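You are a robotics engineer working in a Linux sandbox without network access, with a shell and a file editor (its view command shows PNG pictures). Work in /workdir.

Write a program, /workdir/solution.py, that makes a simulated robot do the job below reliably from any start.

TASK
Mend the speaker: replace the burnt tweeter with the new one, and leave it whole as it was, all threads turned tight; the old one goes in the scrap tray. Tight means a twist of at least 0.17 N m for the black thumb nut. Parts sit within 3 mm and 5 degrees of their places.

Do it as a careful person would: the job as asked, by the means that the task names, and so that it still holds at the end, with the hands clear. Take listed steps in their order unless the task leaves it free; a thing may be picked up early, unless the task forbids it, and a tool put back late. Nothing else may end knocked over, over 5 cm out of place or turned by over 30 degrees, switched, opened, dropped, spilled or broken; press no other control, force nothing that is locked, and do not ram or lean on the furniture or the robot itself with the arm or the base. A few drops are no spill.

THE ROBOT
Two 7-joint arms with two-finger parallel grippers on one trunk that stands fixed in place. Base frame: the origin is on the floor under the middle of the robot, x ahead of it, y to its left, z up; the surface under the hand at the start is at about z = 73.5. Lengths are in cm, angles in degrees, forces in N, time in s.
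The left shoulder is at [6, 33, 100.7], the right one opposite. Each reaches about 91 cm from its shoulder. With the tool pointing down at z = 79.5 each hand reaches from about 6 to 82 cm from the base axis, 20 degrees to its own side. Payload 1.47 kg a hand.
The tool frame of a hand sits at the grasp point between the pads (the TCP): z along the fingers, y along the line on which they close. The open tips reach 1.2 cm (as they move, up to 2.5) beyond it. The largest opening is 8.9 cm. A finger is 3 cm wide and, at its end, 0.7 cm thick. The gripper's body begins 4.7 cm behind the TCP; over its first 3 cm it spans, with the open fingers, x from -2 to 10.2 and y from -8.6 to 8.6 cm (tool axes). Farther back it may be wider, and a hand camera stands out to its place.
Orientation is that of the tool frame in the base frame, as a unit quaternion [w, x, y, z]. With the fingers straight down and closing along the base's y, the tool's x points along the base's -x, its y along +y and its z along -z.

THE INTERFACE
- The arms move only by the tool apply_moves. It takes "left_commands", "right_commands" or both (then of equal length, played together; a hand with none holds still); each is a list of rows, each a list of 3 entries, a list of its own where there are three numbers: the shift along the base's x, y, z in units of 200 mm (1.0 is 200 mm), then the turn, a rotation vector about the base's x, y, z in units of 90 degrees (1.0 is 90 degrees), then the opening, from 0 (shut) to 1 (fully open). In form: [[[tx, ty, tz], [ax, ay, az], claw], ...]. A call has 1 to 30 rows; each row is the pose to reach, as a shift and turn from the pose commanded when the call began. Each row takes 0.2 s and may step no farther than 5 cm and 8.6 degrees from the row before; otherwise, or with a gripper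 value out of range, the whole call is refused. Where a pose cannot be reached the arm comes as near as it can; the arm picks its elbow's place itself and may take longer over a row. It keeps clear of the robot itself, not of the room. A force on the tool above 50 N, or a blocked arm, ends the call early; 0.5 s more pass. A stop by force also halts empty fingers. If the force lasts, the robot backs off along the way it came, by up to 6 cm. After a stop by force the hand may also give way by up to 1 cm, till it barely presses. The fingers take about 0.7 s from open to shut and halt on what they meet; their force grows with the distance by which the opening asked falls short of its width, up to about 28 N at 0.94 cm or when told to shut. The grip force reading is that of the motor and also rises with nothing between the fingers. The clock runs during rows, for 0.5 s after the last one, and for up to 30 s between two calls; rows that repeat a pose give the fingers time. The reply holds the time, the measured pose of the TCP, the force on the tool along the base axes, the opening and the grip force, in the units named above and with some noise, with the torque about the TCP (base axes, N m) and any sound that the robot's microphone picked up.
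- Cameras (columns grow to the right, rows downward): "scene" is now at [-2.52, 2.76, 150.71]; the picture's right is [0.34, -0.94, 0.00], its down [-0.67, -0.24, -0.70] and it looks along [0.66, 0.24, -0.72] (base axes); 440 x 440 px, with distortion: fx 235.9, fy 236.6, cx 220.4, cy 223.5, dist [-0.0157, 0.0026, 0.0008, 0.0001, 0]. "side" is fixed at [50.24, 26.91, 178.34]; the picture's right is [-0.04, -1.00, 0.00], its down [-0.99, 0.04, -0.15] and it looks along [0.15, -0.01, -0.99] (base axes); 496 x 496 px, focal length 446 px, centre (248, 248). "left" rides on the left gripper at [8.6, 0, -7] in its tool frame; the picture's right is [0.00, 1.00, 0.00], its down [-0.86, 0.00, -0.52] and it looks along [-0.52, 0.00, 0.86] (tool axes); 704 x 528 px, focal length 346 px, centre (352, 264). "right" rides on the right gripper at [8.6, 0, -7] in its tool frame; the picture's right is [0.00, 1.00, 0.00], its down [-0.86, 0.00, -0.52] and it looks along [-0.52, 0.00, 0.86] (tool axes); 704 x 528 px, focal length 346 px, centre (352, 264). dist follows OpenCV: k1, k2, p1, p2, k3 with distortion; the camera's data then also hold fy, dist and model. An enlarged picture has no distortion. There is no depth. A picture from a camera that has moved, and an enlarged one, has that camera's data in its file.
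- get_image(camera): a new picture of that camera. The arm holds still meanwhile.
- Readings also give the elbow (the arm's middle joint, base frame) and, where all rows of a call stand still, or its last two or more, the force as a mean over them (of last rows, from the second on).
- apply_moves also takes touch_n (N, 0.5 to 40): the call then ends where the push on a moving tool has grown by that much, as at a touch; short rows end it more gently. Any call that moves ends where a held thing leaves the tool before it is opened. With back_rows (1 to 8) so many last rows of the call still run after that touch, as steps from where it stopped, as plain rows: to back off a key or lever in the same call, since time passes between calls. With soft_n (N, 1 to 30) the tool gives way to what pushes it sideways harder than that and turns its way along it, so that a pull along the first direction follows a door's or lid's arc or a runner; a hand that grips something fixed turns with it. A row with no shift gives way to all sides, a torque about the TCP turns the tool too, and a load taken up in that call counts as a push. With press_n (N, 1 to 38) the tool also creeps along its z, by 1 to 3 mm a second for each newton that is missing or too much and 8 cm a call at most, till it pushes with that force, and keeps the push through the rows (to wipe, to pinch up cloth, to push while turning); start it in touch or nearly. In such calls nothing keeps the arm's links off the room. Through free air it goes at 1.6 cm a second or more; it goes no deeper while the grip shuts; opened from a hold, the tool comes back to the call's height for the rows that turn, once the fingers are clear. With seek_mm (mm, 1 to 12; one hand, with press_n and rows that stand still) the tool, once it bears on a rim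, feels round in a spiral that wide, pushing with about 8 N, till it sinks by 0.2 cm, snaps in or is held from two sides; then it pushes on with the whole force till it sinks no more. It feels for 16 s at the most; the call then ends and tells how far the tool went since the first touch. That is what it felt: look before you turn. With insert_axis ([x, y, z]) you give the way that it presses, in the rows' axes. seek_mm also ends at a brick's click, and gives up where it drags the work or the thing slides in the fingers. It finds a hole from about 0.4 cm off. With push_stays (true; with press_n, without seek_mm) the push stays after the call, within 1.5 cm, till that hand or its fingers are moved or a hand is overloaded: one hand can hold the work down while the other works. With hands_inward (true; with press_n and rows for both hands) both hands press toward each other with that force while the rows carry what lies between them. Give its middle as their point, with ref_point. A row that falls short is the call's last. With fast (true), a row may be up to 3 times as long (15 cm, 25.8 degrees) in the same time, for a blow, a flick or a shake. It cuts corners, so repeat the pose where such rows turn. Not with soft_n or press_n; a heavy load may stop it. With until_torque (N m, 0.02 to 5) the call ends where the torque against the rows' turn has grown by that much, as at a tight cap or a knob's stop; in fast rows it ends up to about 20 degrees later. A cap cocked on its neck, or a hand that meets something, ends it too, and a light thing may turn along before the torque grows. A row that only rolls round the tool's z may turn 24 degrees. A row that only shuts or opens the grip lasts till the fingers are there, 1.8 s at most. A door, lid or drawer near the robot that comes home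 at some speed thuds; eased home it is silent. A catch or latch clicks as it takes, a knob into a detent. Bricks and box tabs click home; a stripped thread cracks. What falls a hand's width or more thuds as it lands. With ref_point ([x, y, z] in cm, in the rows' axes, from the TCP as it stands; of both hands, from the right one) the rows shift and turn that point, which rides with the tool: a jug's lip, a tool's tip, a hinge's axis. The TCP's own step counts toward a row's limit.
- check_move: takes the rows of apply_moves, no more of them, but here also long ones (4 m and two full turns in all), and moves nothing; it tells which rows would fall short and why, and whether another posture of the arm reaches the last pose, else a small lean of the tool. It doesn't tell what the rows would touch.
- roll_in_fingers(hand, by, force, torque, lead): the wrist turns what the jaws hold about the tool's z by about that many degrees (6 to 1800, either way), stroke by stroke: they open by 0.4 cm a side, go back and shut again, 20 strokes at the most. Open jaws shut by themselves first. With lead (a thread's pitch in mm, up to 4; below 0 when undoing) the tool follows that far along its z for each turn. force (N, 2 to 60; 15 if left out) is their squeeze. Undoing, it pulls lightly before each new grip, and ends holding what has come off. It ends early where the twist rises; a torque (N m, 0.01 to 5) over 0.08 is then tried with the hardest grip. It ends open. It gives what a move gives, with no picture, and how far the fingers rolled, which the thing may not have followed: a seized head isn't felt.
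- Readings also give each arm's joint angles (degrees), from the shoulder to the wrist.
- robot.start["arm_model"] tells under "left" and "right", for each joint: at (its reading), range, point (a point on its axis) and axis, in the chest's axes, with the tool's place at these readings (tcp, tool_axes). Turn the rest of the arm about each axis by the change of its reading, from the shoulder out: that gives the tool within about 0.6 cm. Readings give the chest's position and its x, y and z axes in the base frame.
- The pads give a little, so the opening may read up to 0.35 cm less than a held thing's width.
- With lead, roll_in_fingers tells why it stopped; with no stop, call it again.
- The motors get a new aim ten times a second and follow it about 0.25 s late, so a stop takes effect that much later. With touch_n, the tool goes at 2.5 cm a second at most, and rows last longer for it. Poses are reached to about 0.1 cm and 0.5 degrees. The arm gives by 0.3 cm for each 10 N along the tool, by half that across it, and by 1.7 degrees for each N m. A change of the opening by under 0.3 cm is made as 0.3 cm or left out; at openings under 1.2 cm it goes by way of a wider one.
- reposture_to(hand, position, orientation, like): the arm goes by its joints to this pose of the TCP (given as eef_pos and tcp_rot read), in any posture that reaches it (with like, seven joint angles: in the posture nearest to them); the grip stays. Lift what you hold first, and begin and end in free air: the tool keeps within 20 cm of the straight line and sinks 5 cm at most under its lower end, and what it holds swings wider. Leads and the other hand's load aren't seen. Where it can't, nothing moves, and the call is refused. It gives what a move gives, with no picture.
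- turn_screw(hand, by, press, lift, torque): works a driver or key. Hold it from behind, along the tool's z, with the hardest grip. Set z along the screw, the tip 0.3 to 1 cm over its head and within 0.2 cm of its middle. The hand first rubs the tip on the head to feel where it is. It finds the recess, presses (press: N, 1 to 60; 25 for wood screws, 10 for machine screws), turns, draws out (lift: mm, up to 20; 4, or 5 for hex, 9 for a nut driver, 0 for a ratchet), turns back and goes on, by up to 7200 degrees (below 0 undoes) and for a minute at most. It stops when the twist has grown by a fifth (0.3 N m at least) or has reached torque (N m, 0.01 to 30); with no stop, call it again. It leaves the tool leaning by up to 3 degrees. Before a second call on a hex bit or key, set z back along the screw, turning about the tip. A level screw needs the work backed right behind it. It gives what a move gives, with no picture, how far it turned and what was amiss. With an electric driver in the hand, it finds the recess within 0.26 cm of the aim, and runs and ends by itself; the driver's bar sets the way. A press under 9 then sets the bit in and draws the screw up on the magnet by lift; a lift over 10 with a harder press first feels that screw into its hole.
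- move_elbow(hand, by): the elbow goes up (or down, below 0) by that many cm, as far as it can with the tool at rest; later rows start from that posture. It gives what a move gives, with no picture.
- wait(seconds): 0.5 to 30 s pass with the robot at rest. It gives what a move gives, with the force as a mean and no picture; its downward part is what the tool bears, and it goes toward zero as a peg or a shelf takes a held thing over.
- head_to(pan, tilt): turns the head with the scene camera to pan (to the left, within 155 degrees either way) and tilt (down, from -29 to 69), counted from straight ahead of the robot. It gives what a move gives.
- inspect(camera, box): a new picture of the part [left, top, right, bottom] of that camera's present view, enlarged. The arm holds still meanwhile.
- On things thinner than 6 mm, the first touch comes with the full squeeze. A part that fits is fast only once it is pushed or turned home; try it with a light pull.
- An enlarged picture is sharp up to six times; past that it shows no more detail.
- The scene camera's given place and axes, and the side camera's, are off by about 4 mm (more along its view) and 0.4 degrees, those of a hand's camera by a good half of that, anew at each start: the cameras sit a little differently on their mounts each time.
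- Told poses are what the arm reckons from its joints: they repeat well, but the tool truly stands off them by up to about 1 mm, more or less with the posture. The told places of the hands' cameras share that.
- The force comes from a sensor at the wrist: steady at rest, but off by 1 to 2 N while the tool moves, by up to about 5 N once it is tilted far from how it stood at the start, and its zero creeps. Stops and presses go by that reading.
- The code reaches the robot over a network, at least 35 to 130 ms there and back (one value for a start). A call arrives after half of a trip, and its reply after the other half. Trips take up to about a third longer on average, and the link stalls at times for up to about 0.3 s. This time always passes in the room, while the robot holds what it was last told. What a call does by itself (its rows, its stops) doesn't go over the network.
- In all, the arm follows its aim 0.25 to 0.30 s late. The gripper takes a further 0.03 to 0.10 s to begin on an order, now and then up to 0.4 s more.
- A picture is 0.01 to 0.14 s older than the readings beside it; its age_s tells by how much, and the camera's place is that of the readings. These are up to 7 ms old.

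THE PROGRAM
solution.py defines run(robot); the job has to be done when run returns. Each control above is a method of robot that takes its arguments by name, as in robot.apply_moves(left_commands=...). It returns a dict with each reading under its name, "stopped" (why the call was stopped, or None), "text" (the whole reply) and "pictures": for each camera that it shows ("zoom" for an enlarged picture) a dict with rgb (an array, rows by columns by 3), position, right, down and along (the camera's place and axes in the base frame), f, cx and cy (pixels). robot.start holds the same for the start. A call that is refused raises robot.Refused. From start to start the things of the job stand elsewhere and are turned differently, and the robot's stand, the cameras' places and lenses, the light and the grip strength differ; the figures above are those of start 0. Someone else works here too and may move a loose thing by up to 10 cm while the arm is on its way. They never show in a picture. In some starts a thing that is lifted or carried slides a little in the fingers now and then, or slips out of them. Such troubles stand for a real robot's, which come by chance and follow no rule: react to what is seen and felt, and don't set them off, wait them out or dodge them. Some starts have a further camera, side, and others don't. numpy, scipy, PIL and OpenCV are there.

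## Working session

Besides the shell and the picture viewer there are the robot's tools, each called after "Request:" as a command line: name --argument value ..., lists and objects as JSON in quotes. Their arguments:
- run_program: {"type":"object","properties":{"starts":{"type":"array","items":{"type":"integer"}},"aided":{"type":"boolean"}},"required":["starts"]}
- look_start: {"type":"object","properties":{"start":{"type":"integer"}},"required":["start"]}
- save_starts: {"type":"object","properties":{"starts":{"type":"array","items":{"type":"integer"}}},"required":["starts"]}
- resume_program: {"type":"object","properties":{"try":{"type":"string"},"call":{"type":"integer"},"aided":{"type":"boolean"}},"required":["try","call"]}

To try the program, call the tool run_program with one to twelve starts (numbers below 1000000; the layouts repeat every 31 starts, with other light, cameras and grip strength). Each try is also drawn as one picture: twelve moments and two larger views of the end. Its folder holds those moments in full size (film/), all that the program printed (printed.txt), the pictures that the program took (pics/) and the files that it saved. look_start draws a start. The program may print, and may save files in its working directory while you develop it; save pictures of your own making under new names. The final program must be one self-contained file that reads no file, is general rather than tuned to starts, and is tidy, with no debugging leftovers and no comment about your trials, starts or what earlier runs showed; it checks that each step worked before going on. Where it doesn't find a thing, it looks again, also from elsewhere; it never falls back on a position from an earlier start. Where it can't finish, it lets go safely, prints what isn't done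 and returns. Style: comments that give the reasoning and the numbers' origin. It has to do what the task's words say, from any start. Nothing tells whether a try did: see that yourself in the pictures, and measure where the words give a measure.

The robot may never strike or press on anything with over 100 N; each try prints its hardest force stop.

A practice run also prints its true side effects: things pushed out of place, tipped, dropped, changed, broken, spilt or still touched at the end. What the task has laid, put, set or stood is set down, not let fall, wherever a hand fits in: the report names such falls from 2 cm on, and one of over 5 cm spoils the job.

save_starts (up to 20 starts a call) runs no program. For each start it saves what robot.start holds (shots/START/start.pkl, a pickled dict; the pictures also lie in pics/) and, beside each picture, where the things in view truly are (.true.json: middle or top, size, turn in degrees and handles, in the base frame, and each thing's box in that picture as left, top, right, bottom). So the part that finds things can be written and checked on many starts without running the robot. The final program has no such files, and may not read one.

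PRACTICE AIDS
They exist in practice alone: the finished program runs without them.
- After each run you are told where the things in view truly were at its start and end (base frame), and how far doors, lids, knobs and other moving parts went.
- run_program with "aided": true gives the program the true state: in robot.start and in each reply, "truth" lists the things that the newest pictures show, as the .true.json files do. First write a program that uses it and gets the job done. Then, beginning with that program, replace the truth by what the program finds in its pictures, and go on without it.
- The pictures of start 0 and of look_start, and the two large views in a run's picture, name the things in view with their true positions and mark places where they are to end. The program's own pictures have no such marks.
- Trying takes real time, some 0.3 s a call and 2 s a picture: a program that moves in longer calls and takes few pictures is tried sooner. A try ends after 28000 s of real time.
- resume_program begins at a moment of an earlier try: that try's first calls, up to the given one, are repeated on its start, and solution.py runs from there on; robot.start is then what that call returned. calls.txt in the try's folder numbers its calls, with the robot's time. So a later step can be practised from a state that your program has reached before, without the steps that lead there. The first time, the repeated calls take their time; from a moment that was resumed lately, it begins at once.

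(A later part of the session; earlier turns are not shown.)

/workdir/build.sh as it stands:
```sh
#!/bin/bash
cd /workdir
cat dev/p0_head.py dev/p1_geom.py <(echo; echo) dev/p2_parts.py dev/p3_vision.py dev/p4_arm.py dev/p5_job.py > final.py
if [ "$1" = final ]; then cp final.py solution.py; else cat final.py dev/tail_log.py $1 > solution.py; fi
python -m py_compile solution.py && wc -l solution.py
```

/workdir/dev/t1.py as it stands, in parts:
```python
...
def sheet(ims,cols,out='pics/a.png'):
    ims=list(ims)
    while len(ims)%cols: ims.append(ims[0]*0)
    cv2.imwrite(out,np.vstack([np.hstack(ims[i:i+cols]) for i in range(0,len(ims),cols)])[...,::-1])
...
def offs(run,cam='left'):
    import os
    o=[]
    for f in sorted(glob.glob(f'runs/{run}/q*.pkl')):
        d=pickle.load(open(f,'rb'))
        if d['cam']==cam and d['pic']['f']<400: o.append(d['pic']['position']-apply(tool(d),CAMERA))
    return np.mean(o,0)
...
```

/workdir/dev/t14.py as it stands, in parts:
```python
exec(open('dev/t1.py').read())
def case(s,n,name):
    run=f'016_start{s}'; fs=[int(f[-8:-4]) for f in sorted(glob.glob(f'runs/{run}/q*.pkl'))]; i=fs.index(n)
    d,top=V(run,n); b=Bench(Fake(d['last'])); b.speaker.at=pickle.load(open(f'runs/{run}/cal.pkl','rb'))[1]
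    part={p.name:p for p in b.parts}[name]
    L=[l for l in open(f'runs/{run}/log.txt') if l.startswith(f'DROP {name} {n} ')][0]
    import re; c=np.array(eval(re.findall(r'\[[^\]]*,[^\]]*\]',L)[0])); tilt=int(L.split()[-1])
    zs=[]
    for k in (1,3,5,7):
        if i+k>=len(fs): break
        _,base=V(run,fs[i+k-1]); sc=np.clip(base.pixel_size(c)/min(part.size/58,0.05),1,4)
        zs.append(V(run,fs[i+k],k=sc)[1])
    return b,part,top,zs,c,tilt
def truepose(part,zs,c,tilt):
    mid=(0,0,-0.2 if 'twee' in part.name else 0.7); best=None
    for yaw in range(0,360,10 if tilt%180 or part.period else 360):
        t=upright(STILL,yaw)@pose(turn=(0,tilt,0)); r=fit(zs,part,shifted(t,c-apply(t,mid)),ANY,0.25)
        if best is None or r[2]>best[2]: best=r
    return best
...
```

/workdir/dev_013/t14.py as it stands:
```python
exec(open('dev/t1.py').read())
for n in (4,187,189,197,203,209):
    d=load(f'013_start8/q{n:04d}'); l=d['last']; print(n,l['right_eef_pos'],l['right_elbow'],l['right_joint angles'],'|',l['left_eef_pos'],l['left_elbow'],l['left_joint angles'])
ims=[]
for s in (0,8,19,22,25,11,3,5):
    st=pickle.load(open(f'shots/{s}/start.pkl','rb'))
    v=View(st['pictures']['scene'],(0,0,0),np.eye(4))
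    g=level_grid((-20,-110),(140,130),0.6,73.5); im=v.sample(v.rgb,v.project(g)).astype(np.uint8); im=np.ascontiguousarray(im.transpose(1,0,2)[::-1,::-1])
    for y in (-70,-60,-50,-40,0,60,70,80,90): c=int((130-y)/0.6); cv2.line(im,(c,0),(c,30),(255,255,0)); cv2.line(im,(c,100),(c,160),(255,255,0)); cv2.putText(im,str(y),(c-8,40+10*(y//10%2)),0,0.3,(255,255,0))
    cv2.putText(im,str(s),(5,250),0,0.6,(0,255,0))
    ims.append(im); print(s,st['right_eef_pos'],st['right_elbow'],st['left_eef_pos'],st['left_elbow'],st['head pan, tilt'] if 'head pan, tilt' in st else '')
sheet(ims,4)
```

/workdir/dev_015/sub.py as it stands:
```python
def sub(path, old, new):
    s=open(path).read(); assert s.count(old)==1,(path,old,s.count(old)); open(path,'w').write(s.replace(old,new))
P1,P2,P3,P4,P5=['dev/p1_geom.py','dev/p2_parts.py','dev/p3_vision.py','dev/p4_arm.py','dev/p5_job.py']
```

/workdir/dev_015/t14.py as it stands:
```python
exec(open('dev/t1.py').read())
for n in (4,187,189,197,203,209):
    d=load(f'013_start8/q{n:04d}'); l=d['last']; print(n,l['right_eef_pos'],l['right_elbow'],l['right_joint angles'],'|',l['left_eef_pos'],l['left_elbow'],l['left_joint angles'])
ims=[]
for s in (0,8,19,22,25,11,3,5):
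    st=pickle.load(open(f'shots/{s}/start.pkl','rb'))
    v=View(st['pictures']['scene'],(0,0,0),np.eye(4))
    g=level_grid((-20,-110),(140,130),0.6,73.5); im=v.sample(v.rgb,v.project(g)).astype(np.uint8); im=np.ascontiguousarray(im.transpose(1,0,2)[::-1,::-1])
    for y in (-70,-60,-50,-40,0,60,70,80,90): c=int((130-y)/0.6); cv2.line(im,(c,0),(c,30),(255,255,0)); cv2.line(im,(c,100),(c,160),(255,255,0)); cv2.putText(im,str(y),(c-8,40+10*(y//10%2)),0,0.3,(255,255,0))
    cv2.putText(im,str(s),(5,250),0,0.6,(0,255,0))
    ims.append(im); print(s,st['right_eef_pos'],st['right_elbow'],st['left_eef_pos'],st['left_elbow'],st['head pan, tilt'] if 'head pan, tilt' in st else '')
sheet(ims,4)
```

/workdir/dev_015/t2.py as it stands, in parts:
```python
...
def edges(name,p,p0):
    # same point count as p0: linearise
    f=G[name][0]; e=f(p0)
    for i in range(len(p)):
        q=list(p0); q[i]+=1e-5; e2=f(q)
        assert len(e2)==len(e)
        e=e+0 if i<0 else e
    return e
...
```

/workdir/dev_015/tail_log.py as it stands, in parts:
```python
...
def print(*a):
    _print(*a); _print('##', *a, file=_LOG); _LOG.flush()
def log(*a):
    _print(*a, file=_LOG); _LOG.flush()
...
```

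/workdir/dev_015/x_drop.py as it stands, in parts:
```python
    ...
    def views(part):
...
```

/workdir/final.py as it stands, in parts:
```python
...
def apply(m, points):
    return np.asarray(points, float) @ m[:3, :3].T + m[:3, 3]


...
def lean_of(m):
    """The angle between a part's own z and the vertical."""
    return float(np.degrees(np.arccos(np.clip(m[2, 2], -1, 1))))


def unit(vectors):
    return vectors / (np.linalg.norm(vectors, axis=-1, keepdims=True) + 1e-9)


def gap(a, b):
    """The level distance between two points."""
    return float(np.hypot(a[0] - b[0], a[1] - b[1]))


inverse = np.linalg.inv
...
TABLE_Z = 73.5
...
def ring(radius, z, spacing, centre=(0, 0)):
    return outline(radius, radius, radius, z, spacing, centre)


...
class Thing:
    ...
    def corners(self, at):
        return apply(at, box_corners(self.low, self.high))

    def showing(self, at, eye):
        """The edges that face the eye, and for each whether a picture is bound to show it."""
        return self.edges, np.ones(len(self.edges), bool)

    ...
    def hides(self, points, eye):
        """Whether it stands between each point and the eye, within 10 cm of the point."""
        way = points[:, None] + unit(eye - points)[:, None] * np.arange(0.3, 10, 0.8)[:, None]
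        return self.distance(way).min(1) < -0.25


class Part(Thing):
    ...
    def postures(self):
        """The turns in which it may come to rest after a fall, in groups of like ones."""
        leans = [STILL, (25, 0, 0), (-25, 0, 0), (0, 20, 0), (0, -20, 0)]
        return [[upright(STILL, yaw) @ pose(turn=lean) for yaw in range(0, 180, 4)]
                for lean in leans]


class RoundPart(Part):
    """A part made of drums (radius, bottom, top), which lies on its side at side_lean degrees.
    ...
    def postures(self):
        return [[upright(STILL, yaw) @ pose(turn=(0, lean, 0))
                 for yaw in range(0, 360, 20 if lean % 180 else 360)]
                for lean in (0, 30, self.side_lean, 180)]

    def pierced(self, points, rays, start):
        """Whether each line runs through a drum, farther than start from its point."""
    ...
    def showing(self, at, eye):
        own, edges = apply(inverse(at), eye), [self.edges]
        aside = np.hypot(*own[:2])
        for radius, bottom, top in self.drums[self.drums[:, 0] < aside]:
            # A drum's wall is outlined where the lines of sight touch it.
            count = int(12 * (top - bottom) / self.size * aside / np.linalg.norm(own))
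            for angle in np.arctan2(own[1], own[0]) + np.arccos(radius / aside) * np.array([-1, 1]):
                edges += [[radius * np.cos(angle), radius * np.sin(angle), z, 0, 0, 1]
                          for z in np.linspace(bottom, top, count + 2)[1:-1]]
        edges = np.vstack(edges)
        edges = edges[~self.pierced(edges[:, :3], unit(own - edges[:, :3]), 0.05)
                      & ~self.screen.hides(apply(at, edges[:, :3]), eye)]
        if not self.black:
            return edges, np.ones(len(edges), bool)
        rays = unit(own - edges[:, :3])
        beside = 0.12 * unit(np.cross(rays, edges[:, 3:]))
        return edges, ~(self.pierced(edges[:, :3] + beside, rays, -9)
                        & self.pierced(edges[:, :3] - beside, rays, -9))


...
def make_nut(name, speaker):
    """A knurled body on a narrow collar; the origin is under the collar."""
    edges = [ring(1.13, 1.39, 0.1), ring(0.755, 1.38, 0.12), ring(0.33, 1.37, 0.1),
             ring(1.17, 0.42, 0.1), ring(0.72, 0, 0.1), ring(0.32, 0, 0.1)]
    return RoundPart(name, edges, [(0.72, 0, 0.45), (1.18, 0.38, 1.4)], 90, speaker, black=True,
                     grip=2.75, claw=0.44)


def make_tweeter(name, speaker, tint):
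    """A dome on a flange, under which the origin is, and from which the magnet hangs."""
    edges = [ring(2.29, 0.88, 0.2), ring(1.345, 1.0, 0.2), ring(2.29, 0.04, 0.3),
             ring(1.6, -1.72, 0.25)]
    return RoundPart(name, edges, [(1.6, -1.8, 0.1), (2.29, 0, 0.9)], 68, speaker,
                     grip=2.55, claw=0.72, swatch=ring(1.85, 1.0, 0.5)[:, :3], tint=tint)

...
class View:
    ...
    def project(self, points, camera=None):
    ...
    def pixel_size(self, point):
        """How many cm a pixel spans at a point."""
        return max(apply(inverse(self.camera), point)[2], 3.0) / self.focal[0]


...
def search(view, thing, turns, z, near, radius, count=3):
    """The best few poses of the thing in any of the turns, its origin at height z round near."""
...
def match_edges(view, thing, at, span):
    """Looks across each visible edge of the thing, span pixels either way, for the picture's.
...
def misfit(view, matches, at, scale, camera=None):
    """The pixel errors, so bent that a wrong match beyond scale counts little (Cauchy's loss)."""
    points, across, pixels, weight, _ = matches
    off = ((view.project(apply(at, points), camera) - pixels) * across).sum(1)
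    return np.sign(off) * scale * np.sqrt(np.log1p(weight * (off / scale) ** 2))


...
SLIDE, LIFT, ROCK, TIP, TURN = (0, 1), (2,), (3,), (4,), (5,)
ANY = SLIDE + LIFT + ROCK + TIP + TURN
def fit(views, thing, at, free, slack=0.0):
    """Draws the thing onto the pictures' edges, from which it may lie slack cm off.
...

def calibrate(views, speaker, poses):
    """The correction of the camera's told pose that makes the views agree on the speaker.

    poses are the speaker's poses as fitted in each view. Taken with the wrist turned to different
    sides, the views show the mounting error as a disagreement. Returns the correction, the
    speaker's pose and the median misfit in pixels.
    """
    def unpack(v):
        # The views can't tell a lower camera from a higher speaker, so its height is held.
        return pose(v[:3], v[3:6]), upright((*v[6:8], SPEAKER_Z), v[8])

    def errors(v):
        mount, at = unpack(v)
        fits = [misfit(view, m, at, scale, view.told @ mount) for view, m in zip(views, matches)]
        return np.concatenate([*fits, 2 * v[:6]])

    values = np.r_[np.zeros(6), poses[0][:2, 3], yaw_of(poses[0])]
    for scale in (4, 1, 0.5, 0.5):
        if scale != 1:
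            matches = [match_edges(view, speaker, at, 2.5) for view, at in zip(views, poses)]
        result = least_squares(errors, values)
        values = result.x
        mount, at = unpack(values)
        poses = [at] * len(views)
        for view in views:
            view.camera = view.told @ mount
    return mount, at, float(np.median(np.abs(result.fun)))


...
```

View /workdir/pics/a.png

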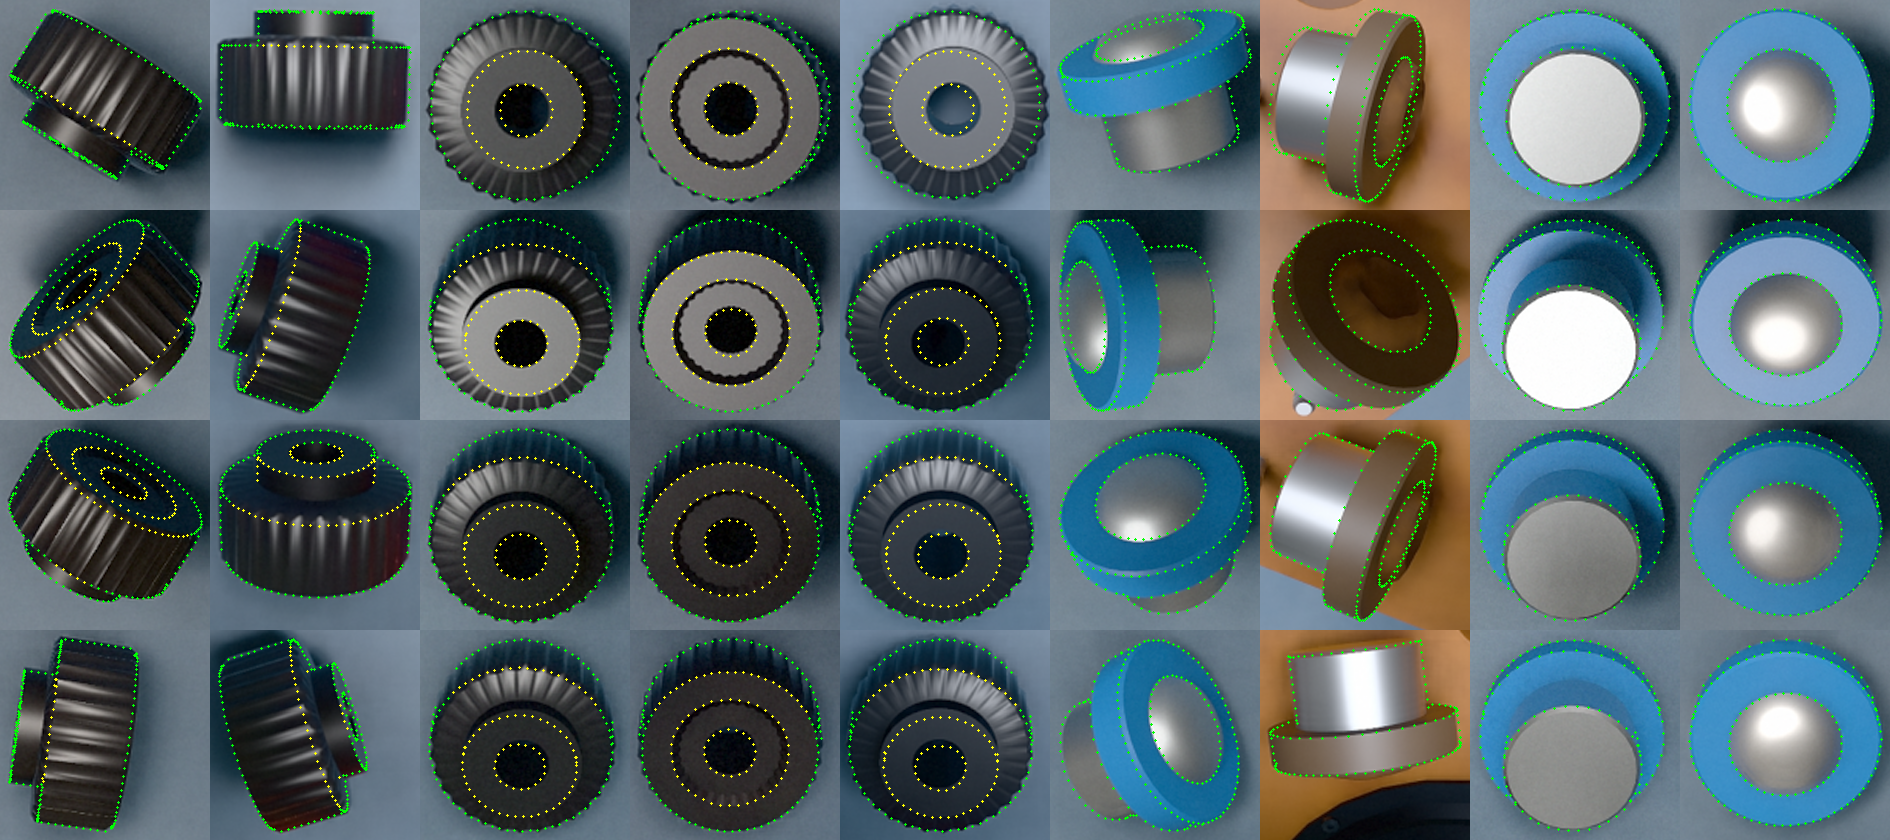

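```bash
cd /workdir && cat > dev/t16.py <<'E'
exec(open('dev/t14.py').read().split("if __name__")[0])
import re
ALL=[]
for f in sorted(glob.glob('runs/016_start*/log.txt')):
    s=int(re.search(r'start(\d+)',f)[1])
    for l in open(f):
        m=re.match(r'DROP (\w+ \w+) (\d+) ',l)
        if m: ALL.append((s,int(m[2]),m[1],l.strip()))
if __name__=='__main__':
  for kind in ('nut','tweeter'):
    data=[]
    for s,n,name,l in ALL:
        if kind not in name: continue
        b,part,top,zs,c,tilt=case(s,n,name)
        if len(zs)<4: continue
        at,sh,met=truepose(part,zs,c,tilt); print(s,n,name,tilt,round(sh,2))
        if sh>0.5: data.append([part,zs,at,tilt])
    part=data[0][0]
    rz=np.round(np.c_[np.hypot(*part.edges[:,:2].T),part.edges[:,2]],3); keys=sorted(set(map(tuple,rz)))
    for key in keys:
        rows=[]
        for p,zs,at,tilt in data:
            for z in zs:
                a=fit([z],p,at,SLIDE)[0]; m=match_edges(z,p,a,3.0)
                k=(np.abs(np.hypot(*m[0][:,:2].T)-key[0])<2e-3)&(np.abs(m[0][:,2]-key[1])<2e-3)
                if k.sum(): rows.append((z,a,tuple(x[k] for x in m),tilt))
        def err(v,rows):
            return np.concatenate([misfit(z,(m[0]*(1+v[0]/key[0],1+v[0]/key[0],1)+(0,0,v[1]),*m[1:]),a,1.0) for z,a,m,_ in rows])
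        out=[]
        for sel in (lambda t:True, lambda t:t<20, lambda t:20<=t<160, lambda t:t>=160):
            r=[x for x in rows if sel(x[3])]
            if r:
                v=least_squares(err,[0,0],args=(r,)).x; w=np.concatenate([x[2][3] for x in r]); out.append((np.round(v+key,3).tolist(),len(w),round(float(w.mean()),2)))
            else: out.append(None)
        print(kind,key,out)
E
time python dev/t16.py
```

```text
0 97 near nut 0 0.74
0 165 far nut 90 0.59
1 105 near nut 180 0.58
1 175 far nut 180 0.54
10 92 near nut 0 0.68
10 158 far nut 0 0.82
12 103 near nut 180 0.59
12 169 far nut 0 0.66
14 93 near nut 0 0.73
14 158 far nut 0 0.7
15 96 near nut 180 0.58
15 162 far nut 0 0.73
16 92 near nut 90 0.49
16 161 far nut 180 0.55
2 103 near nut 0 0.69
2 168 far nut 0 0.75
20 102 near nut 0 0.63
20 168 far nut 0 0.73
3 104 near nut 180 0.48
3 170 far nut 0 0.65
4 95 near nut 0 0.79
4 161 far nut 0 0.7
6 106 near nut 90 0.67
6 172 far nut 0 0.71
nut (np.float64(0.32), np.float64(0.0)) [([0.327, -0.0], 520, 0.95), None, ([0.326, -0.003], 120, 0.98), ([0.329, 0.031], 400, 0.95)]
nut (np.float64(0.33), np.float64(1.37)) [([0.334, 1.298], 1240, 0.99), ([0.334, 1.296], 1200, 0.99), ([0.314, 1.321], 40, 0.9), None]
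nut (np.float64(0.72), np.float64(0.0)) [([0.743, 0.003], 1191, 0.84), None, ([0.735, 0.001], 311, 0.98), ([0.744, 0.012], 880, 0.79)]
nut (np.float64(0.755), np.float64(1.38)) [([0.747, 1.393], 2496, 0.93), ([0.747, 1.392], 2400, 0.94), ([0.743, 1.401], 96, 0.69), None]
nut (np.float64(1.13), np.float64(1.39)) [([1.127, 1.392], 4989, 0.96), ([1.127, 1.391], 4297, 0.97), ([1.125, 1.394], 372, 0.9), ([1.122, 1.435], 320, 0.88)]
nut (np.float64(1.17), np.float64(0.42)) [([1.17, 0.406], 3850, 0.92), ([1.175, 0.415], 2002, 0.93), ([1.185, 0.41], 408, 0.81), ([1.165, 0.407], 1440, 0.94)]
0 35 new tweeter 0 0.93
1 35 new tweeter 68 0.65
10 213 burnt tweeter 0 0.86
12 38 new tweeter 0 0.91
16 213 burnt tweeter 68 0.55
2 37 new tweeter 180 0.83
20 36 new tweeter 0 0.82
3 35 new tweeter 0 0.88
4 33 new tweeter 0 0.93
6 35 new tweeter 0 0.91
tweeter (np.float64(1.345), np.float64(1.0)) [([1.346, 0.974], 1540, 0.97), ([1.345, 0.986], 1232, 0.98), ([1.349, 0.958], 308, 0.89), None]
tweeter (np.float64(1.6), np.float64(-1.72)) [([1.592, -1.678], 325, 0.97), None, ([1.589, -1.68], 165, 0.95), ([1.592, -1.674], 160, 0.99)]
tweeter (np.float64(2.29), np.float64(0.04)) [([2.291, 0.05], 963, 0.98), ([2.298, 0.092], 592, 0.97), ([2.287, 0.044], 210, 0.98), ([2.295, 0.031], 161, 0.98)]
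tweeter (np.float64(2.29), np.float64(0.88)) [([2.293, 0.883], 2692, 0.97), ([2.294, 0.888], 2016, 0.99), ([2.278, 0.879], 542, 0.91), ([2.291, 0.853], 134, 0.99)]
real	1m14.489s
user	1m13.783s
sys	0m0.941s
```

```bash
cd /workdir && cat dev/sub.py && python - <<'E'
exec(open('dev/sub.py').read())
sub(P2,'''    edges = [ring(1.13, 1.39, 0.1), ring(0.755, 1.38, 0.12), ring(0.33, 1.37, 0.1),
             ring(1.17, 0.42, 0.1), ring(0.72, 0, 0.1), ring(0.32, 0, 0.1)]
    return RoundPart(name, edges, [(0.72, 0, 0.45), (1.18, 0.38, 1.4)], 90, speaker, black=True,''',
'''    edges = [ring(1.13, 1.39, 0.1), ring(0.75, 1.39, 0.12), ring(0.33, 1.37, 0.1),
             ring(1.17, 0.41, 0.1), ring(0.74, 0, 0.1), ring(0.33, 0, 0.1)]
    return RoundPart(name, edges, [(0.74, 0, 0.45), (1.18, 0.38, 1.4)], 90, speaker, black=True,''')
sub(P2,'''ring(1.345, 1.0, 0.2), ring(2.29, 0.04, 0.3),
             ring(1.6, -1.72, 0.25)]''','''ring(1.345, 0.97, 0.2), ring(2.29, 0.05, 0.3),
             ring(1.59, -1.7, 0.25)]''')
sub(P3,'''def calibrate(views''','''def any_way(views, part, floors, near, radius, count):
    """Fits of a part that may lie any way on any of the floors, as (pose, share), best first."""
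    fits = []
    for turns, floor in itertools.product(part.postures(), floors):
        z = floor - part.corners(turns[0])[:, 2].min()
        for at in search(views[0], part, turns, z, near, radius, count):
            if len(views) > 1:  # it takes views from several sides to tell height and lean
                at = fit(views, part, fit(views, part, at, ANY, 0.5)[0], ANY)[0]
            # Each view stands off by its own 1 mm or so, and is judged without that.
            singly = [fit([view], part, at, SLIDE + TURN, 0.1) for view in views]
            _, share, met = zip(*singly)
            fits.append((at if len(views) > 1 else singly[0][0], np.mean(share), sum(met)))
    return [found[:2] for found in sorted(fits, key=lambda found: -found[1] ** 2 * found[2])]


def calibrate(views''')
E
./build.sh; cat > dev/t17.py <<'E'
exec(open('dev/t16.py').read().split("if __name__")[0])
from multiprocessing import Pool
def mid(part,at): return apply(at,(0,0,-0.2 if 'twee' in part.name else 0.7))
def one(a):
    s,n,name,l=a; t0=time.time()
    b,part,top,zs,c,tilt=case(s,n,name)
    near=np.array([float(x) for x in re.findall(r'\[([^\]]*)\]',l)[0].split()])
    f1=any_way([top],part,TABLE_Z+np.array([0,3.7,7.5,9.5]),near,13,2); t1=time.time()
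    spots=[]
    for at,sh in f1:
        p=top.project(mid(part,at))
        if all(np.linalg.norm(p-q)*top.pixel_size(c)>part.size for q,_,_ in spots): spots.append((p,at,sh))
    rank=[i for i,(p,_,_) in enumerate(spots) if np.linalg.norm(p-top.project(c))*top.pixel_size(c)<0.7]
    out=f"{s} {name} tilt {tilt} z {c[2]} moved {gap(c,near):.1f} | rank {rank} {[round(float(x[2]),2) for x in spots[:4]]} t{t1-t0:.0f}"
    if rank and len(zs)==4:
        at=spots[rank[0]][1]
        f2=any_way([zs[0]],part,TABLE_Z+np.array([0,2,4,6,7.5,9.5]),mid(part,at),1.5,1); at,sh=f2[0]; t2=time.time()
        fl=part.corners(at)[:,2].min()
        out+=f" | zoom {sh:.2f} lean {lean_of(at):.0f} dz {mid(part,at)[2]-c[2]:.1f} t{t2-t1:.0f}"
        f3=any_way([zs[0],zs[1],zs[3]],part,fl+np.arange(-1.6,1.7,0.8),mid(part,at),1.5,1); at,sh=f3[0]
        other=[(round(lean_of(a)),round(float(x),2)) for a,x in f3 if lean_of(inverse(a)@at)>15 or np.linalg.norm(mid(part,a)-mid(part,at))>0.3][:1]
        out+=f" | joint {sh:.2f} lean {lean_of(at):.0f} err {np.round(mid(part,at)-c,2)} next {other} t{time.time()-t2:.0f}"
    return out
if __name__=='__main__':
    with Pool(4) as p:
        for o in p.imap(one,ALL): print(o,flush=True)
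E
nproc; time OMP_NUM_THREADS=1 python dev/t17.py
```

```text
def sub(path, old, new):
    s=open(path).read(); assert s.count(old)==1,(path,old,s.count(old)); open(path,'w').write(s.replace(old,new))
P1,P2,P3,P4,P5=['dev/p1_geom.py','dev/p2_parts.py','dev/p3_vision.py','dev/p4_arm.py','dev/p5_job.py']
1513 solution.py
2Traceback (most recent call last):
  File "/workdir/dev/t17.py", line 1, in <module>
    exec(open('dev/t16.py').read().split("if __name__")[0])
    ~~~~^^^^^^^^^^^^^^^^^^^^^^^^^^^^^^^^^^^^^^^^^^^^^^^^^^^
  File "<string>", line 1
    exec(open('dev/t14.py').read().split("
                                         ^
SyntaxError: unterminated string literal (detected at line 1)

real	0m0.046s
user	0m0.042s
sys	0m0.004s
```

```bash
cd /workdir && sed -i '1s/.*/exec(open("dev\/t16.py").read().rsplit("\\nif __name__",1)[0])/' dev/t17.py && sed -i 's/Pool(4)/Pool(2)/' dev/t17.py && time OMP_NUM_THREADS=1 timeout 560 python dev/t17.py
```

```text
0 new tweeter tilt 0 z 75.1 moved 2.8 | rank [0] [0.92, 0.35] t9 | zoom 0.96 lean 0 dz 0.0 t2 | joint 0.95 lean 0 err [ 0.   -0.01 -0.06] next [(176, 0.6)] t8
0 near nut tilt 0 z 83.7 moved 0.1 | rank [0] [0.99, 0.79, 0.58, 0.52] t4 | zoom 0.85 lean 0 dz 0.0 t2 | joint 0.81 lean 1 err [ 0.03 -0.06  0.04] next [(179, 0.54)] t10
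0 far nut tilt 90 z 74.7 moved 3.3 | rank [] [0.65, 0.52, 0.47, 0.42] t7
1 new tweeter tilt 68 z 75.6 moved 3.3 | rank [0] [0.47, 0.32] t9 | zoom 0.41 lean 68 dz 2.6 t2 | joint 0.79 lean 67 err [ 0.06  0.06 -0.05] next [(67, 0.28)] t8
1 near nut tilt 180 z 74.2 moved 2.3 | rank [0] [0.97, 0.45, 0.37, 0.36] t6 | zoom 0.83 lean 0 dz 0.0 t4 | joint 0.82 lean 180 err [0.05 0.01 0.09] next [(0, 0.67)] t11
1 far nut tilt 180 z 74.2 moved 4.1 | rank [0] [0.9, 0.54] t6 | zoom 0.79 lean 0 dz 0.0 t4 | joint 0.80 lean 180 err [0.05 0.02 0.07] next [(1, 0.74)] t11
1 face plate tilt 0 z 74.2 moved 2.7 | rank [0] [1.0, 0.48, 0.35, 0.32] t12 | zoom 1.00 lean 0 dz 0.0 t5 | joint 0.99 lean 0 err [0.05 0.08 0.03] next [(6, 0.56)] t11
10 near nut tilt 0 z 76.7 moved 4.0 | rank [0] [0.85, 0.74, 0.48, 0.42] t6 | zoom 0.91 lean 0 dz -0.5 t4 | joint 0.83 lean 1 err [ 0.06  0.06 -0.01] next [(178, 0.71)] t11
10 far nut tilt 0 z 74.6 moved 3.0 | rank [0] [0.95, 0.88, 0.5, 0.44] t6 | zoom 0.93 lean 0 dz -0.4 t4 | joint 0.88 lean 1 err [0.01 0.05 0.02] next [(178, 0.66)] t10
10 face plate tilt 0 z 76.7 moved 4.3 | rank [0] [0.54, 0.35] t12 | zoom 0.54 lean 0 dz -0.5 t5 | joint 1.00 lean 0 err [ 0.05  0.07 -0.  ] next [(20, 0.55)] t12
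10 burnt tweeter tilt 0 z 75.1 moved 2.2 | rank [0] [0.93, 0.43, 0.38, 0.4] t8 | zoom 0.78 lean 0 dz 0.0 t2 | joint 0.86 lean 0 err [ 0.09  0.02 -0.03] next [(178, 0.58)] t8
12 new tweeter tilt 0 z 75.1 moved 2.0 | rank [0] [0.94, 0.3] t9 | zoom 0.94 lean 0 dz 0.0 t2 | joint 0.95 lean 0 err [ 0.07 -0.12 -0.04] next [(175, 0.58)] t9
12 near nut tilt 180 z 74.2 moved 2.9 | rank [1] [0.84, 0.57, 0.43, 0.42] t6 | zoom 0.82 lean 0 dz 0.0 t4 | joint 0.77 lean 180 err [ 0.03 -0.07  0.04] next [(1, 0.65)] t11
12 far nut tilt 0 z 83.7 moved 0.1 | rank [0] [0.98, 0.63, 0.54, 0.45] t4 | zoom 0.85 lean 0 dz 0.0 t2 | joint 0.81 lean 1 err [ 0.05 -0.09  0.02] next [(179, 0.59)] t9
14 near nut tilt 0 z 83.7 moved 0.1 | rank [0] [0.98, 0.79, 0.58, 0.35] t4 | zoom 0.81 lean 0 dz 0.0 t2 | joint 0.79 lean 1 err [0.07 0.06 0.03] next [(179, 0.57)] t10
14 far nut tilt 0 z 74.6 moved 4.1 | rank [0] [0.9, 0.49, 0.45, 0.35] t6 | zoom 0.80 lean 0 dz -0.4 t4 | joint 0.84 lean 1 err [0.04 0.09 0.02] next [(179, 0.64)] t11
15 near nut tilt 180 z 74.2 moved 2.6 | rank [1] [0.73, 0.52, 0.39, 0.37] t6 | zoom 0.86 lean 0 dz 0.0 t4 | joint 0.78 lean 179 err [0.1  0.02 0.04] next [(1, 0.75)] t11
15 far nut tilt 0 z 83.1 moved 4.3 | rank [1] [0.93, 0.87, 0.61, 0.59] t6 | zoom 0.61 lean 0 dz 0.6 t3 | joint 0.80 lean 1 err [ 0.04 -0.01  0.01] next [(176, 0.64)] t11
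15 face plate tilt 0 z 81.7 moved 0.1 | rank [0] [0.89, 0.42] t12 | zoom 0.87 lean 0 dz 0.0 t5 | joint 0.88 lean 0 err [ 0.02 -0.04 -0.01] next [(15, 0.51)] t11
16 near nut tilt 90 z 74.7 moved 4.0 | rank [2] [0.72, 0.76, 0.61, 0.52] t5 | zoom 0.33 lean 90 dz 4.0 t4 | joint 0.29 lean 90 err [0.23 0.19 4.14] next [(88, 0.38)] t10
16 far nut tilt 180 z 74.2 moved 3.3 | rank [0] [0.97, 0.43, 0.42, 0.4] t6 | zoom 0.88 lean 180 dz 0.0 t4 | joint 0.60 lean 176 err [-0.07 -0.02 -0.07] next [(2, 0.58)] t11
16 face plate tilt 180 z 74.2 moved 6.9 | rank [0] [0.91, 0.41, 0.35, 0.32] t11 | zoom 0.87 lean 0 dz 0.0 t5 | joint 0.86 lean 1 err [0.01 0.02 0.  ] next [(10, 0.52)] t10
16 burnt tweeter tilt 68 z 83.1 moved 3.9 | rank [0] [0.42, 0.38, 0.35] t8 | zoom 0.36 lean 68 dz -0.9 t2 | joint 0.63 lean 70 err [ 0.03  0.03 -0.1 ] next [(68, 0.4)] t7
2 new tweeter tilt 180 z 74.6 moved 4.6 | rank [0] [0.89, 0.39, 0.36, 0.37] t8 | zoom 0.83 lean 180 dz 0.0 t2 | joint 0.86 lean 179 err [ 0.03 -0.04  0.19] next [(1, 0.65)] t6
2 near nut tilt 0 z 83.7 moved 0.1 | rank [0] [1.0, 0.86, 0.63, 0.39] t3 | zoom 0.85 lean 0 dz 0.0 t2 | joint 0.79 lean 1 err [ 0.01 -0.12  0.03] next [(177, 0.62)] t10
2 far nut tilt 0 z 74.6 moved 3.4 | rank [0] [0.93, 0.55, 0.45, 0.41] t5 | zoom 0.88 lean 0 dz -0.4 t3 | joint 0.83 lean 1 err [ 0.05 -0.09  0.04] next [(179, 0.64)] t9
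20 new tweeter tilt 0 z 75.1 moved 0.8 | rank [0] [0.98, 0.24] t6 | zoom 0.90 lean 0 dz 0.0 t2 | joint 0.92 lean 2 err [-0.03 -0.06 -0.04] next [(173, 0.54)] t6
20 near nut tilt 0 z 74.2 moved 2.5 | rank [0] [0.99, 0.6, 0.62, 0.51] t5 | zoom 0.90 lean 0 dz 0.0 t3 | joint 0.81 lean 2 err [-0.03  0.05  0.02] next [(173, 0.62)] t10
20 far nut tilt 0 z 74.6 moved 3.1 | rank [0] [0.92, 0.45, 0.42] t6 | zoom 0.92 lean 0 dz -0.4 t4 | joint 0.86 lean 1 err [-0.1   0.05  0.03] next [(179, 0.66)] t9
20 face plate tilt 0 z 76.7 moved 3.3 | rank [0] [0.54, 0.32, 0.27, 0.25] t10 | zoom 0.57 lean 0 dz -0.5 t5 | joint 1.00 lean 0 err [-0.13  0.06  0.04] next [(6, 0.51)] t9
3 new tweeter tilt 0 z 75.1 moved 1.4 | rank [0] [0.91, 0.3, 0.31, 0.26] t8 | zoom 0.92 lean 0 dz 0.0 t2 | joint 0.93 lean 0 err [-0.14 -0.05 -0.03] next [(174, 0.57)] t8
3 near nut tilt 180 z 0.7 moved 44.5 | rank [] [0.57, 0.57, 0.56, 0.47] t5
3 far nut tilt 0 z 83.1 moved 3.8 | rank [0] [0.92, 0.63, 0.46, 0.41] t5 | zoom 0.55 lean 0 dz 0.6 t2 | joint 0.80 lean 1 err [-0.1  -0.06  0.07] next [(171, 0.6)] t10
3 face plate tilt 0 z 81.7 moved 0.0 | rank [0] [0.93, 0.25] t11 | zoom 0.86 lean 0 dz 0.0 t5 | joint 0.89 lean 0 err [-0.08 -0.03  0.03] next [(19, 0.47)] t11
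4 new tweeter tilt 0 z 75.1 moved 0.2 | rank [0] [0.96, 0.35] t8 | zoom 0.97 lean 0 dz 0.0 t3 | joint 0.95 lean 1 err [ 0.05 -0.06 -0.05] next [(175, 0.62)] t8
4 near nut tilt 0 z 74.2 moved 4.0 | rank [0] [0.82, 0.84, 0.49, 0.44] t6 | zoom 0.90 lean 0 dz 0.0 t5 | joint 0.84 lean 1 err [-0.01 -0.02 -0.  ] next [(178, 0.69)] t9
4 far nut tilt 0 z 83.7 moved 0.1 | rank [0] [0.99, 0.64, 0.53, 0.55] t4 | zoom 0.85 lean 0 dz 0.0 t2 | joint 0.80 lean 1 err [ 0.09 -0.05  0.04] next [(177, 0.61)] t9
6 new tweeter tilt 0 z 75.1 moved 2.6 | rank [0] [0.93, 0.26] t7 | zoom 0.94 lean 0 dz 0.0 t2 | joint 0.91 lean 0 err [ 0.    0.01 -0.04] next [(176, 0.55)] t6
6 near nut tilt 90 z 74.7 moved 0.1 | rank [0] [0.73, 0.48] t5 | zoom 0.58 lean 90 dz 0.0 t4 | joint 0.69 lean 90 err [ 0.02  0.04 -0.  ] next [(87, 0.53)] t8
6 far nut tilt 0 z 83.7 moved 0.1 | rank [0] [0.97, 0.53, 0.47, 0.33] t4 | zoom 0.82 lean 0 dz 0.0 t2 | joint 0.79 lean 1 err [ 0.05  0.05 -0.01] next [(176, 0.6)] t10
real	6m26.320s
user	12m26.761s
sys	0m2.886s
```

```bash
cd /workdir && python - <<'E'
exec(open('dev/sub.py').read())
sub(P3,'''            if len(views) > 1:  # it takes views from several sides to tell height and lean
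                at = fit(views, part, fit(views, part, at, ANY, 0.5)[0], ANY)[0]
            # Each view stands off by its own 1 mm or so, and is judged without that.
            singly = [fit([view], part, at, SLIDE + TURN, 0.1) for view in views]
            _, share, met = zip(*singly)
            fits.append((at if len(views) > 1 else singly[0][0], np.mean(share), sum(met)))
''','''            at, share, met = fit(views, part, at, ANY, 0.3)
            if len(views) > 1:
                at = fit(views, part, at, ANY)[0]
                # Each view stands off by its own 1 mm or so, and is judged without that.
                share, met = np.mean([fit([view], part, at, SLIDE)[1:] for view in views], 0)
            fits.append((at, share, met))
''')
sub('dev/t14.py','part.size/58','part.size/float(os.environ.get("K",58))')
sub('dev/t14.py','def case(','import os\ndef case(')
sub('dev/t17.py',"p.imap(one,ALL)","p.imap(one,[a for a in ALL if eval(sys.argv[1],dict(s=a[0],name=a[2],tilt=int(a[3].split()[-1])))])")
sub('dev/t17.py',"near,13,2)","near,13,3)")
E
./build.sh;  K=40 OMP_NUM_THREADS=1 timeout 560 python dev/t17.py "tilt>10 or (s in (10,15,3,4) and 'nut' in name) or (s==10 and 'plate' in name)"
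```

```text
1513 solution.py
0 far nut tilt 90 z 74.7 moved 3.3 | rank [] [0.81, 0.85, 0.68, 0.53] t7
1 new tweeter tilt 68 z 75.6 moved 3.3 | rank [0] [0.78, 0.37] t9 | zoom 0.77 lean 66 dz -0.2 t3 | joint 0.79 lean 67 err [ 0.09  0.12 -0.16] next [(65, 0.32)] t6
1 near nut tilt 180 z 74.2 moved 2.3 | rank [0] [0.93, 0.67, 0.51, 0.4] t6 | zoom 0.89 lean 2 dz 0.1 t4 | joint 0.82 lean 179 err [0.05 0.02 0.1 ] next [(3, 0.66)] t8
1 far nut tilt 180 z 74.2 moved 4.1 | rank [1] [0.88, 0.95, 0.45] t6 | zoom 0.97 lean 180 dz 0.4 t4 | joint 0.87 lean 180 err [0.05 0.03 0.08] next [(4, 0.72)] t9
10 near nut tilt 0 z 76.7 moved 4.0 | rank [0] [0.96, 0.91, 0.45, 0.43] t6 | zoom 0.96 lean 10 dz -0.3 t4 | joint 0.89 lean 1 err [ 0.06  0.06 -0.  ] next [(176, 0.72)] t10
10 far nut tilt 0 z 74.6 moved 3.0 | rank [1] [0.9, 0.98, 0.95, 0.84] t6 | zoom 0.97 lean 2 dz -0.2 t5 | joint 0.92 lean 1 err [0.01 0.05 0.02] next [(178, 0.74)] t10
10 face plate tilt 0 z 76.7 moved 4.3 | rank [0] [1.0, 0.39, 0.23] t12 | zoom 1.00 lean 0 dz -0.0 t5 | joint 1.00 lean 0 err [ 0.05  0.07 -0.  ] next [(17, 0.55)] t8
12 near nut tilt 180 z 74.2 moved 2.9 | rank [0] [0.97, 0.87, 0.67, 0.5] t6 | zoom 0.87 lean 2 dz 0.1 t4 | joint 0.81 lean 179 err [ 0.03 -0.07  0.06] next [(2, 0.71)] t8
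15 near nut tilt 180 z 74.2 moved 2.6 | rank [0] [0.8, 0.79, 0.48, 0.46] t5 | zoom 0.93 lean 2 dz 0.0 t4 | joint 0.86 lean 179 err [0.1  0.02 0.05] next [(1, 0.8)] t8
15 far nut tilt 0 z 83.1 moved 4.3 | rank [2] [0.97, 0.85, 0.95, 0.85] t6 | zoom 0.92 lean 7 dz -0.2 t2 | joint 0.86 lean 1 err [ 0.04 -0.02  0.01] next [(176, 0.72)] t9
16 near nut tilt 90 z 74.7 moved 4.0 | rank [5] [0.89, 0.85, 0.94, 0.82] t6 | zoom 0.73 lean 91 dz 0.8 t4 | joint 0.35 lean 88 err [ 1.18 -0.66  2.48] next [(87, 0.29)] t8
16 far nut tilt 180 z 74.2 moved 3.3 | rank [0] [0.92, 0.58, 0.56, 0.46] t6 | zoom 0.90 lean 1 dz 0.3 t4 | joint 0.70 lean 4 err [-0.06 -0.12 -0.23] next [(179, 0.69)] t9
16 face plate tilt 180 z 74.2 moved 6.9 | rank [0] [0.91, 0.46, 0.37, 0.35] t12 | zoom 0.86 lean 1 dz -0.1 t6 | joint 0.86 lean 1 err [ 0.01  0.02 -0.  ] next [(6, 0.53)] t10
16 burnt tweeter tilt 68 z 83.1 moved 3.9 | rank [] [0.52, 0.43, 0.4, 0.42] t9
2 new tweeter tilt 180 z 74.6 moved 4.6 | rank [0] [0.87, 0.43, 0.39] t10 | zoom 0.82 lean 177 dz 0.1 t2 | joint 0.81 lean 179 err [ 0.03 -0.04  0.23] next [(2, 0.64)] t8
3 near nut tilt 180 z 0.7 moved 44.5 | rank [] [0.61, 0.61, 0.59, 0.54] t6
3 far nut tilt 0 z 83.1 moved 3.8 | rank [0] [0.97, 0.83, 0.96, 0.76] t5 | zoom 0.91 lean 5 dz -0.1 t2 | joint 0.85 lean 1 err [-0.11 -0.06  0.06] next [(171, 0.69)] t9
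4 near nut tilt 0 z 74.2 moved 4.0 | rank [0] [0.92, 0.85, 0.53, 0.54] t6 | zoom 0.94 lean 1 dz -0.2 t3 | joint 0.90 lean 1 err [-0.01 -0.02 -0.01] next [(178, 0.76)] t8
4 far nut tilt 0 z 83.7 moved 0.1 | rank [0] [0.95, 0.77, 0.65, 0.61] t5 | zoom 0.95 lean 177 dz 0.1 t2 | joint 0.81 lean 1 err [ 0.09 -0.05  0.04] next [(174, 0.62)] t8
6 near nut tilt 90 z 74.7 moved 0.1 | rank [1] [0.88, 0.68] t7 | zoom 0.78 lean 89 dz 0.4 t4 | joint 0.71 lean 89 err [ 0.01  0.04 -0.02] next [(175, 0.52)] t7
```

```bash
cd /workdir && cat > dev/t18.py <<'E'
exec(open("dev/t17.py").read().rsplit("\nif __name__",1)[0])
ims=[]
for s,n,name,l in ALL:
    if (s,name) not in ((0,'far nut'),(16,'near nut'),(16,'burnt tweeter'),(15,'far nut')): continue
    b,part,top,zs,c,tilt=case(s,n,name)
    near=np.array([float(x) for x in re.findall(r'\[([^\]]*)\]',l)[0].split()])
    f1=any_way([top],part,TABLE_Z+np.array([0,3.7,7.5,9.5]),near,13,3)
    im=top.rgb.astype(np.uint8).copy(); spots=[]
    for at,sh in f1:
        p=top.project(mid(part,at))
        if all(np.linalg.norm(p-q)*top.pixel_size(c)>part.size for q in spots):
            spots.append(p); cv2.putText(im,f'{len(spots)}:{lean_of(at):.0f}',tuple(p.astype(int)+(12,0)),0,0.45,(255,255,0))
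            for q in top.project(apply(at,part.showing(at,top.eye)[0][:,:3])): im[int(np.clip(q[1]+.5,0,527)),int(np.clip(q[0]+.5,0,703))]=(0,255,0)
    cv2.circle(im,tuple(top.project(c).astype(int)),30,(255,0,255)); ims.append(im)
sheet(ims,2)
E
python dev/t18.py
```

```text
(no output)
```

View /workdir/pics/a.png

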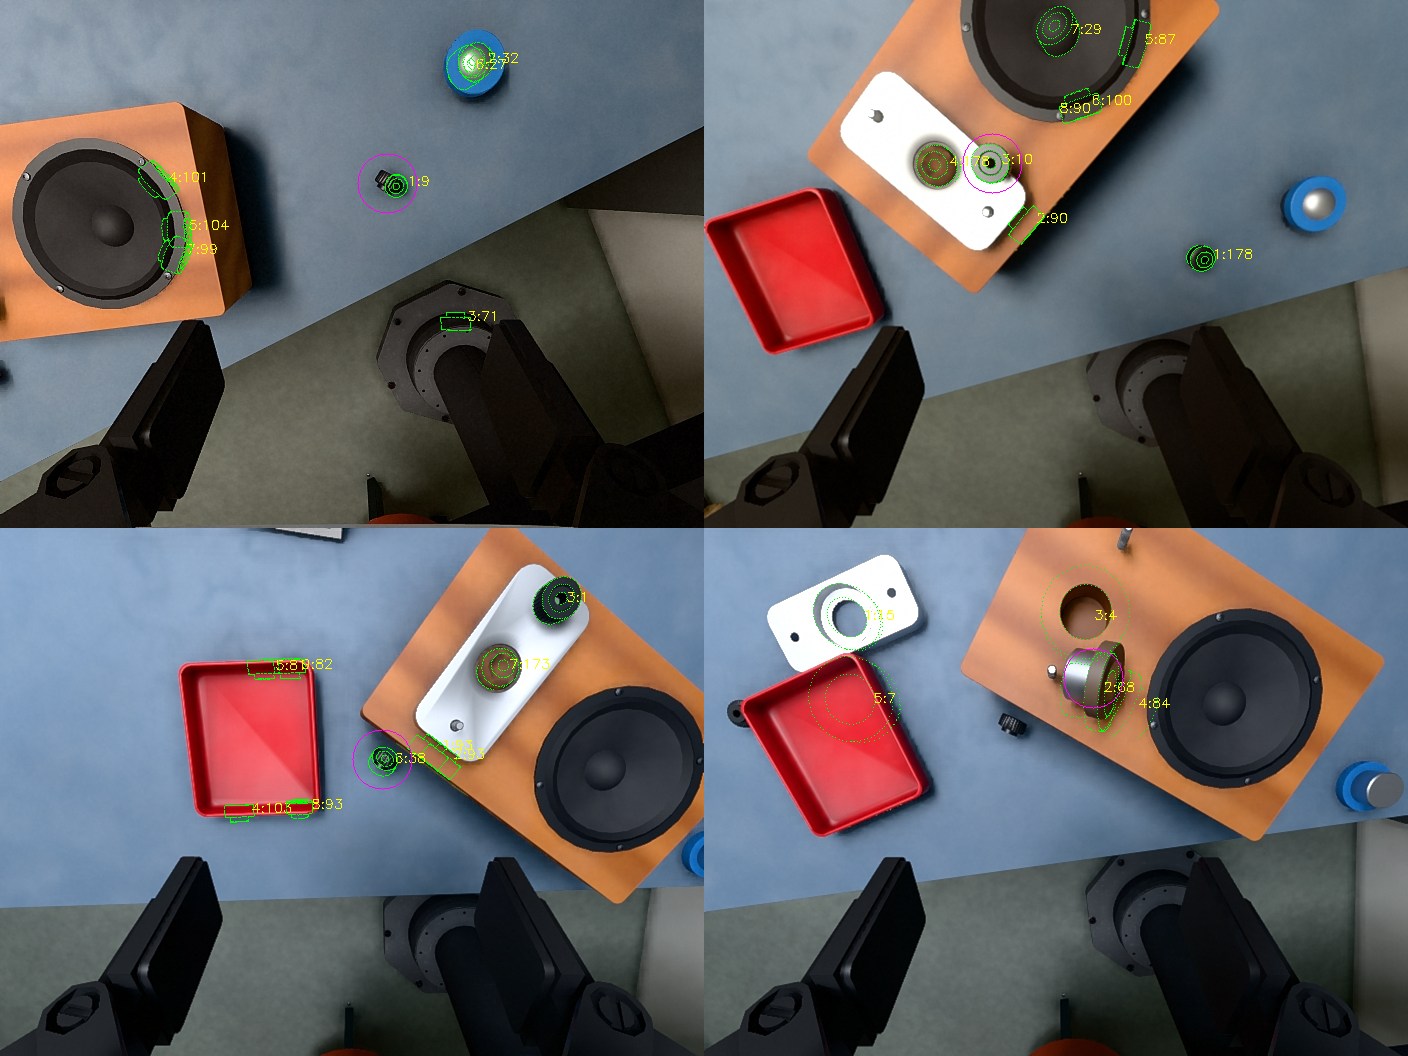

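```bash
cd /workdir && python - <<'E'
exec(open('dev/sub.py').read())
sub(P2,'''        edges = edges[~self.pierced(edges[:, :3], unit(own - edges[:, :3]), 0.05)
                      & ~self.screen.hides(apply(at, edges[:, :3]), eye)]
        if not self.black:
            return edges, np.ones(len(edges), bool)
        rays = unit(own - edges[:, :3])
        beside = 0.12 * unit(np.cross(rays, edges[:, 3:]))
        return edges, ~(self.pierced(edges[:, :3] + beside, rays, -9)
                        & self.pierced(edges[:, :3] - beside, rays, -9))
''','''        points, rays = edges[:, :3], unit(own - edges[:, :3])
        across = np.cross(rays, edges[:, 3:])
        keep = ((np.linalg.norm(across, axis=1) > 0.4)  # an edge seen end on tells nothing
                & ~self.pierced(points, rays, 0.05) & ~self.screen.hides(apply(at, points), eye))
        inner = [self.pierced(points + side * unit(across), rays, -9) for side in (-0.12, 0.12)]
        return edges[keep], ~(self.black & inner[0] & inner[1])[keep]
''')
E
./build.sh; cat > dev/t19.py <<'E'
exec(open("dev/t17.py").read().rsplit("\nif __name__",1)[0])
ims=[]
for s,n,name,l in ALL:
    if (s,name) not in ((16,'far nut'),(15,'near nut')): continue
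    b,part,top,zs,c,tilt=case(s,n,name)
    f=any_way(zs,part,TABLE_Z+np.array([-0.8,0,0.8]),c,1.5,1)
    for want in (0,180):
        at=next(a for a,_ in f if abs(lean_of(a)-want)<15); r=[fit([z],part,at,SLIDE) for z in zs]
        print(s,round(lean_of(at)),mid(part,at)-c,[(round(float(x[1]),2),round(x[2])) for x in r])
        for z,x in zip(zs,r):
            pts,ac,px,w,bd=match_edges(z,part,x[0],2.0); q=z.project(apply(x[0],pts)); o=((q-px)*ac).sum(1)
            im=cv2.resize(z.rgb,None,fx=3,fy=3,interpolation=cv2.INTER_CUBIC); im=((np.clip(im,0,255)/255)**0.7*255).astype(np.uint8)
            for p,oo,ww in zip(q,o,w): cv2.circle(im,tuple(np.round(p*3+1).astype(int)),2,(0,255,0) if abs(oo)<1 and ww>0.5 else (255,0,255) if ww>0.5 else (255,255,0),-1)
            ims.append(cv2.getRectSubPix(im,(300,300),tuple(q.mean(0)*3)))
sheet(ims,4)
E
K=40 python dev/t19.py
```

```text
1511 solution.py
15 1 [ 0.072  0.03  -0.289] [(0.87, 144), (0.76, 108), (0.8, 117), (0.77, 113)]
15 179 [0.099 0.02  0.061] [(0.92, 127), (0.82, 122), (0.82, 128), (0.8, 133)]
16 0 [-0.07  -0.012 -0.363] [(0.8, 133), (0.78, 115), (0.81, 121), (0.78, 113)]
16 179 [-0.067 -0.007 -0.036] [(0.84, 114), (0.73, 121), (0.76, 129), (0.81, 128)]
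```

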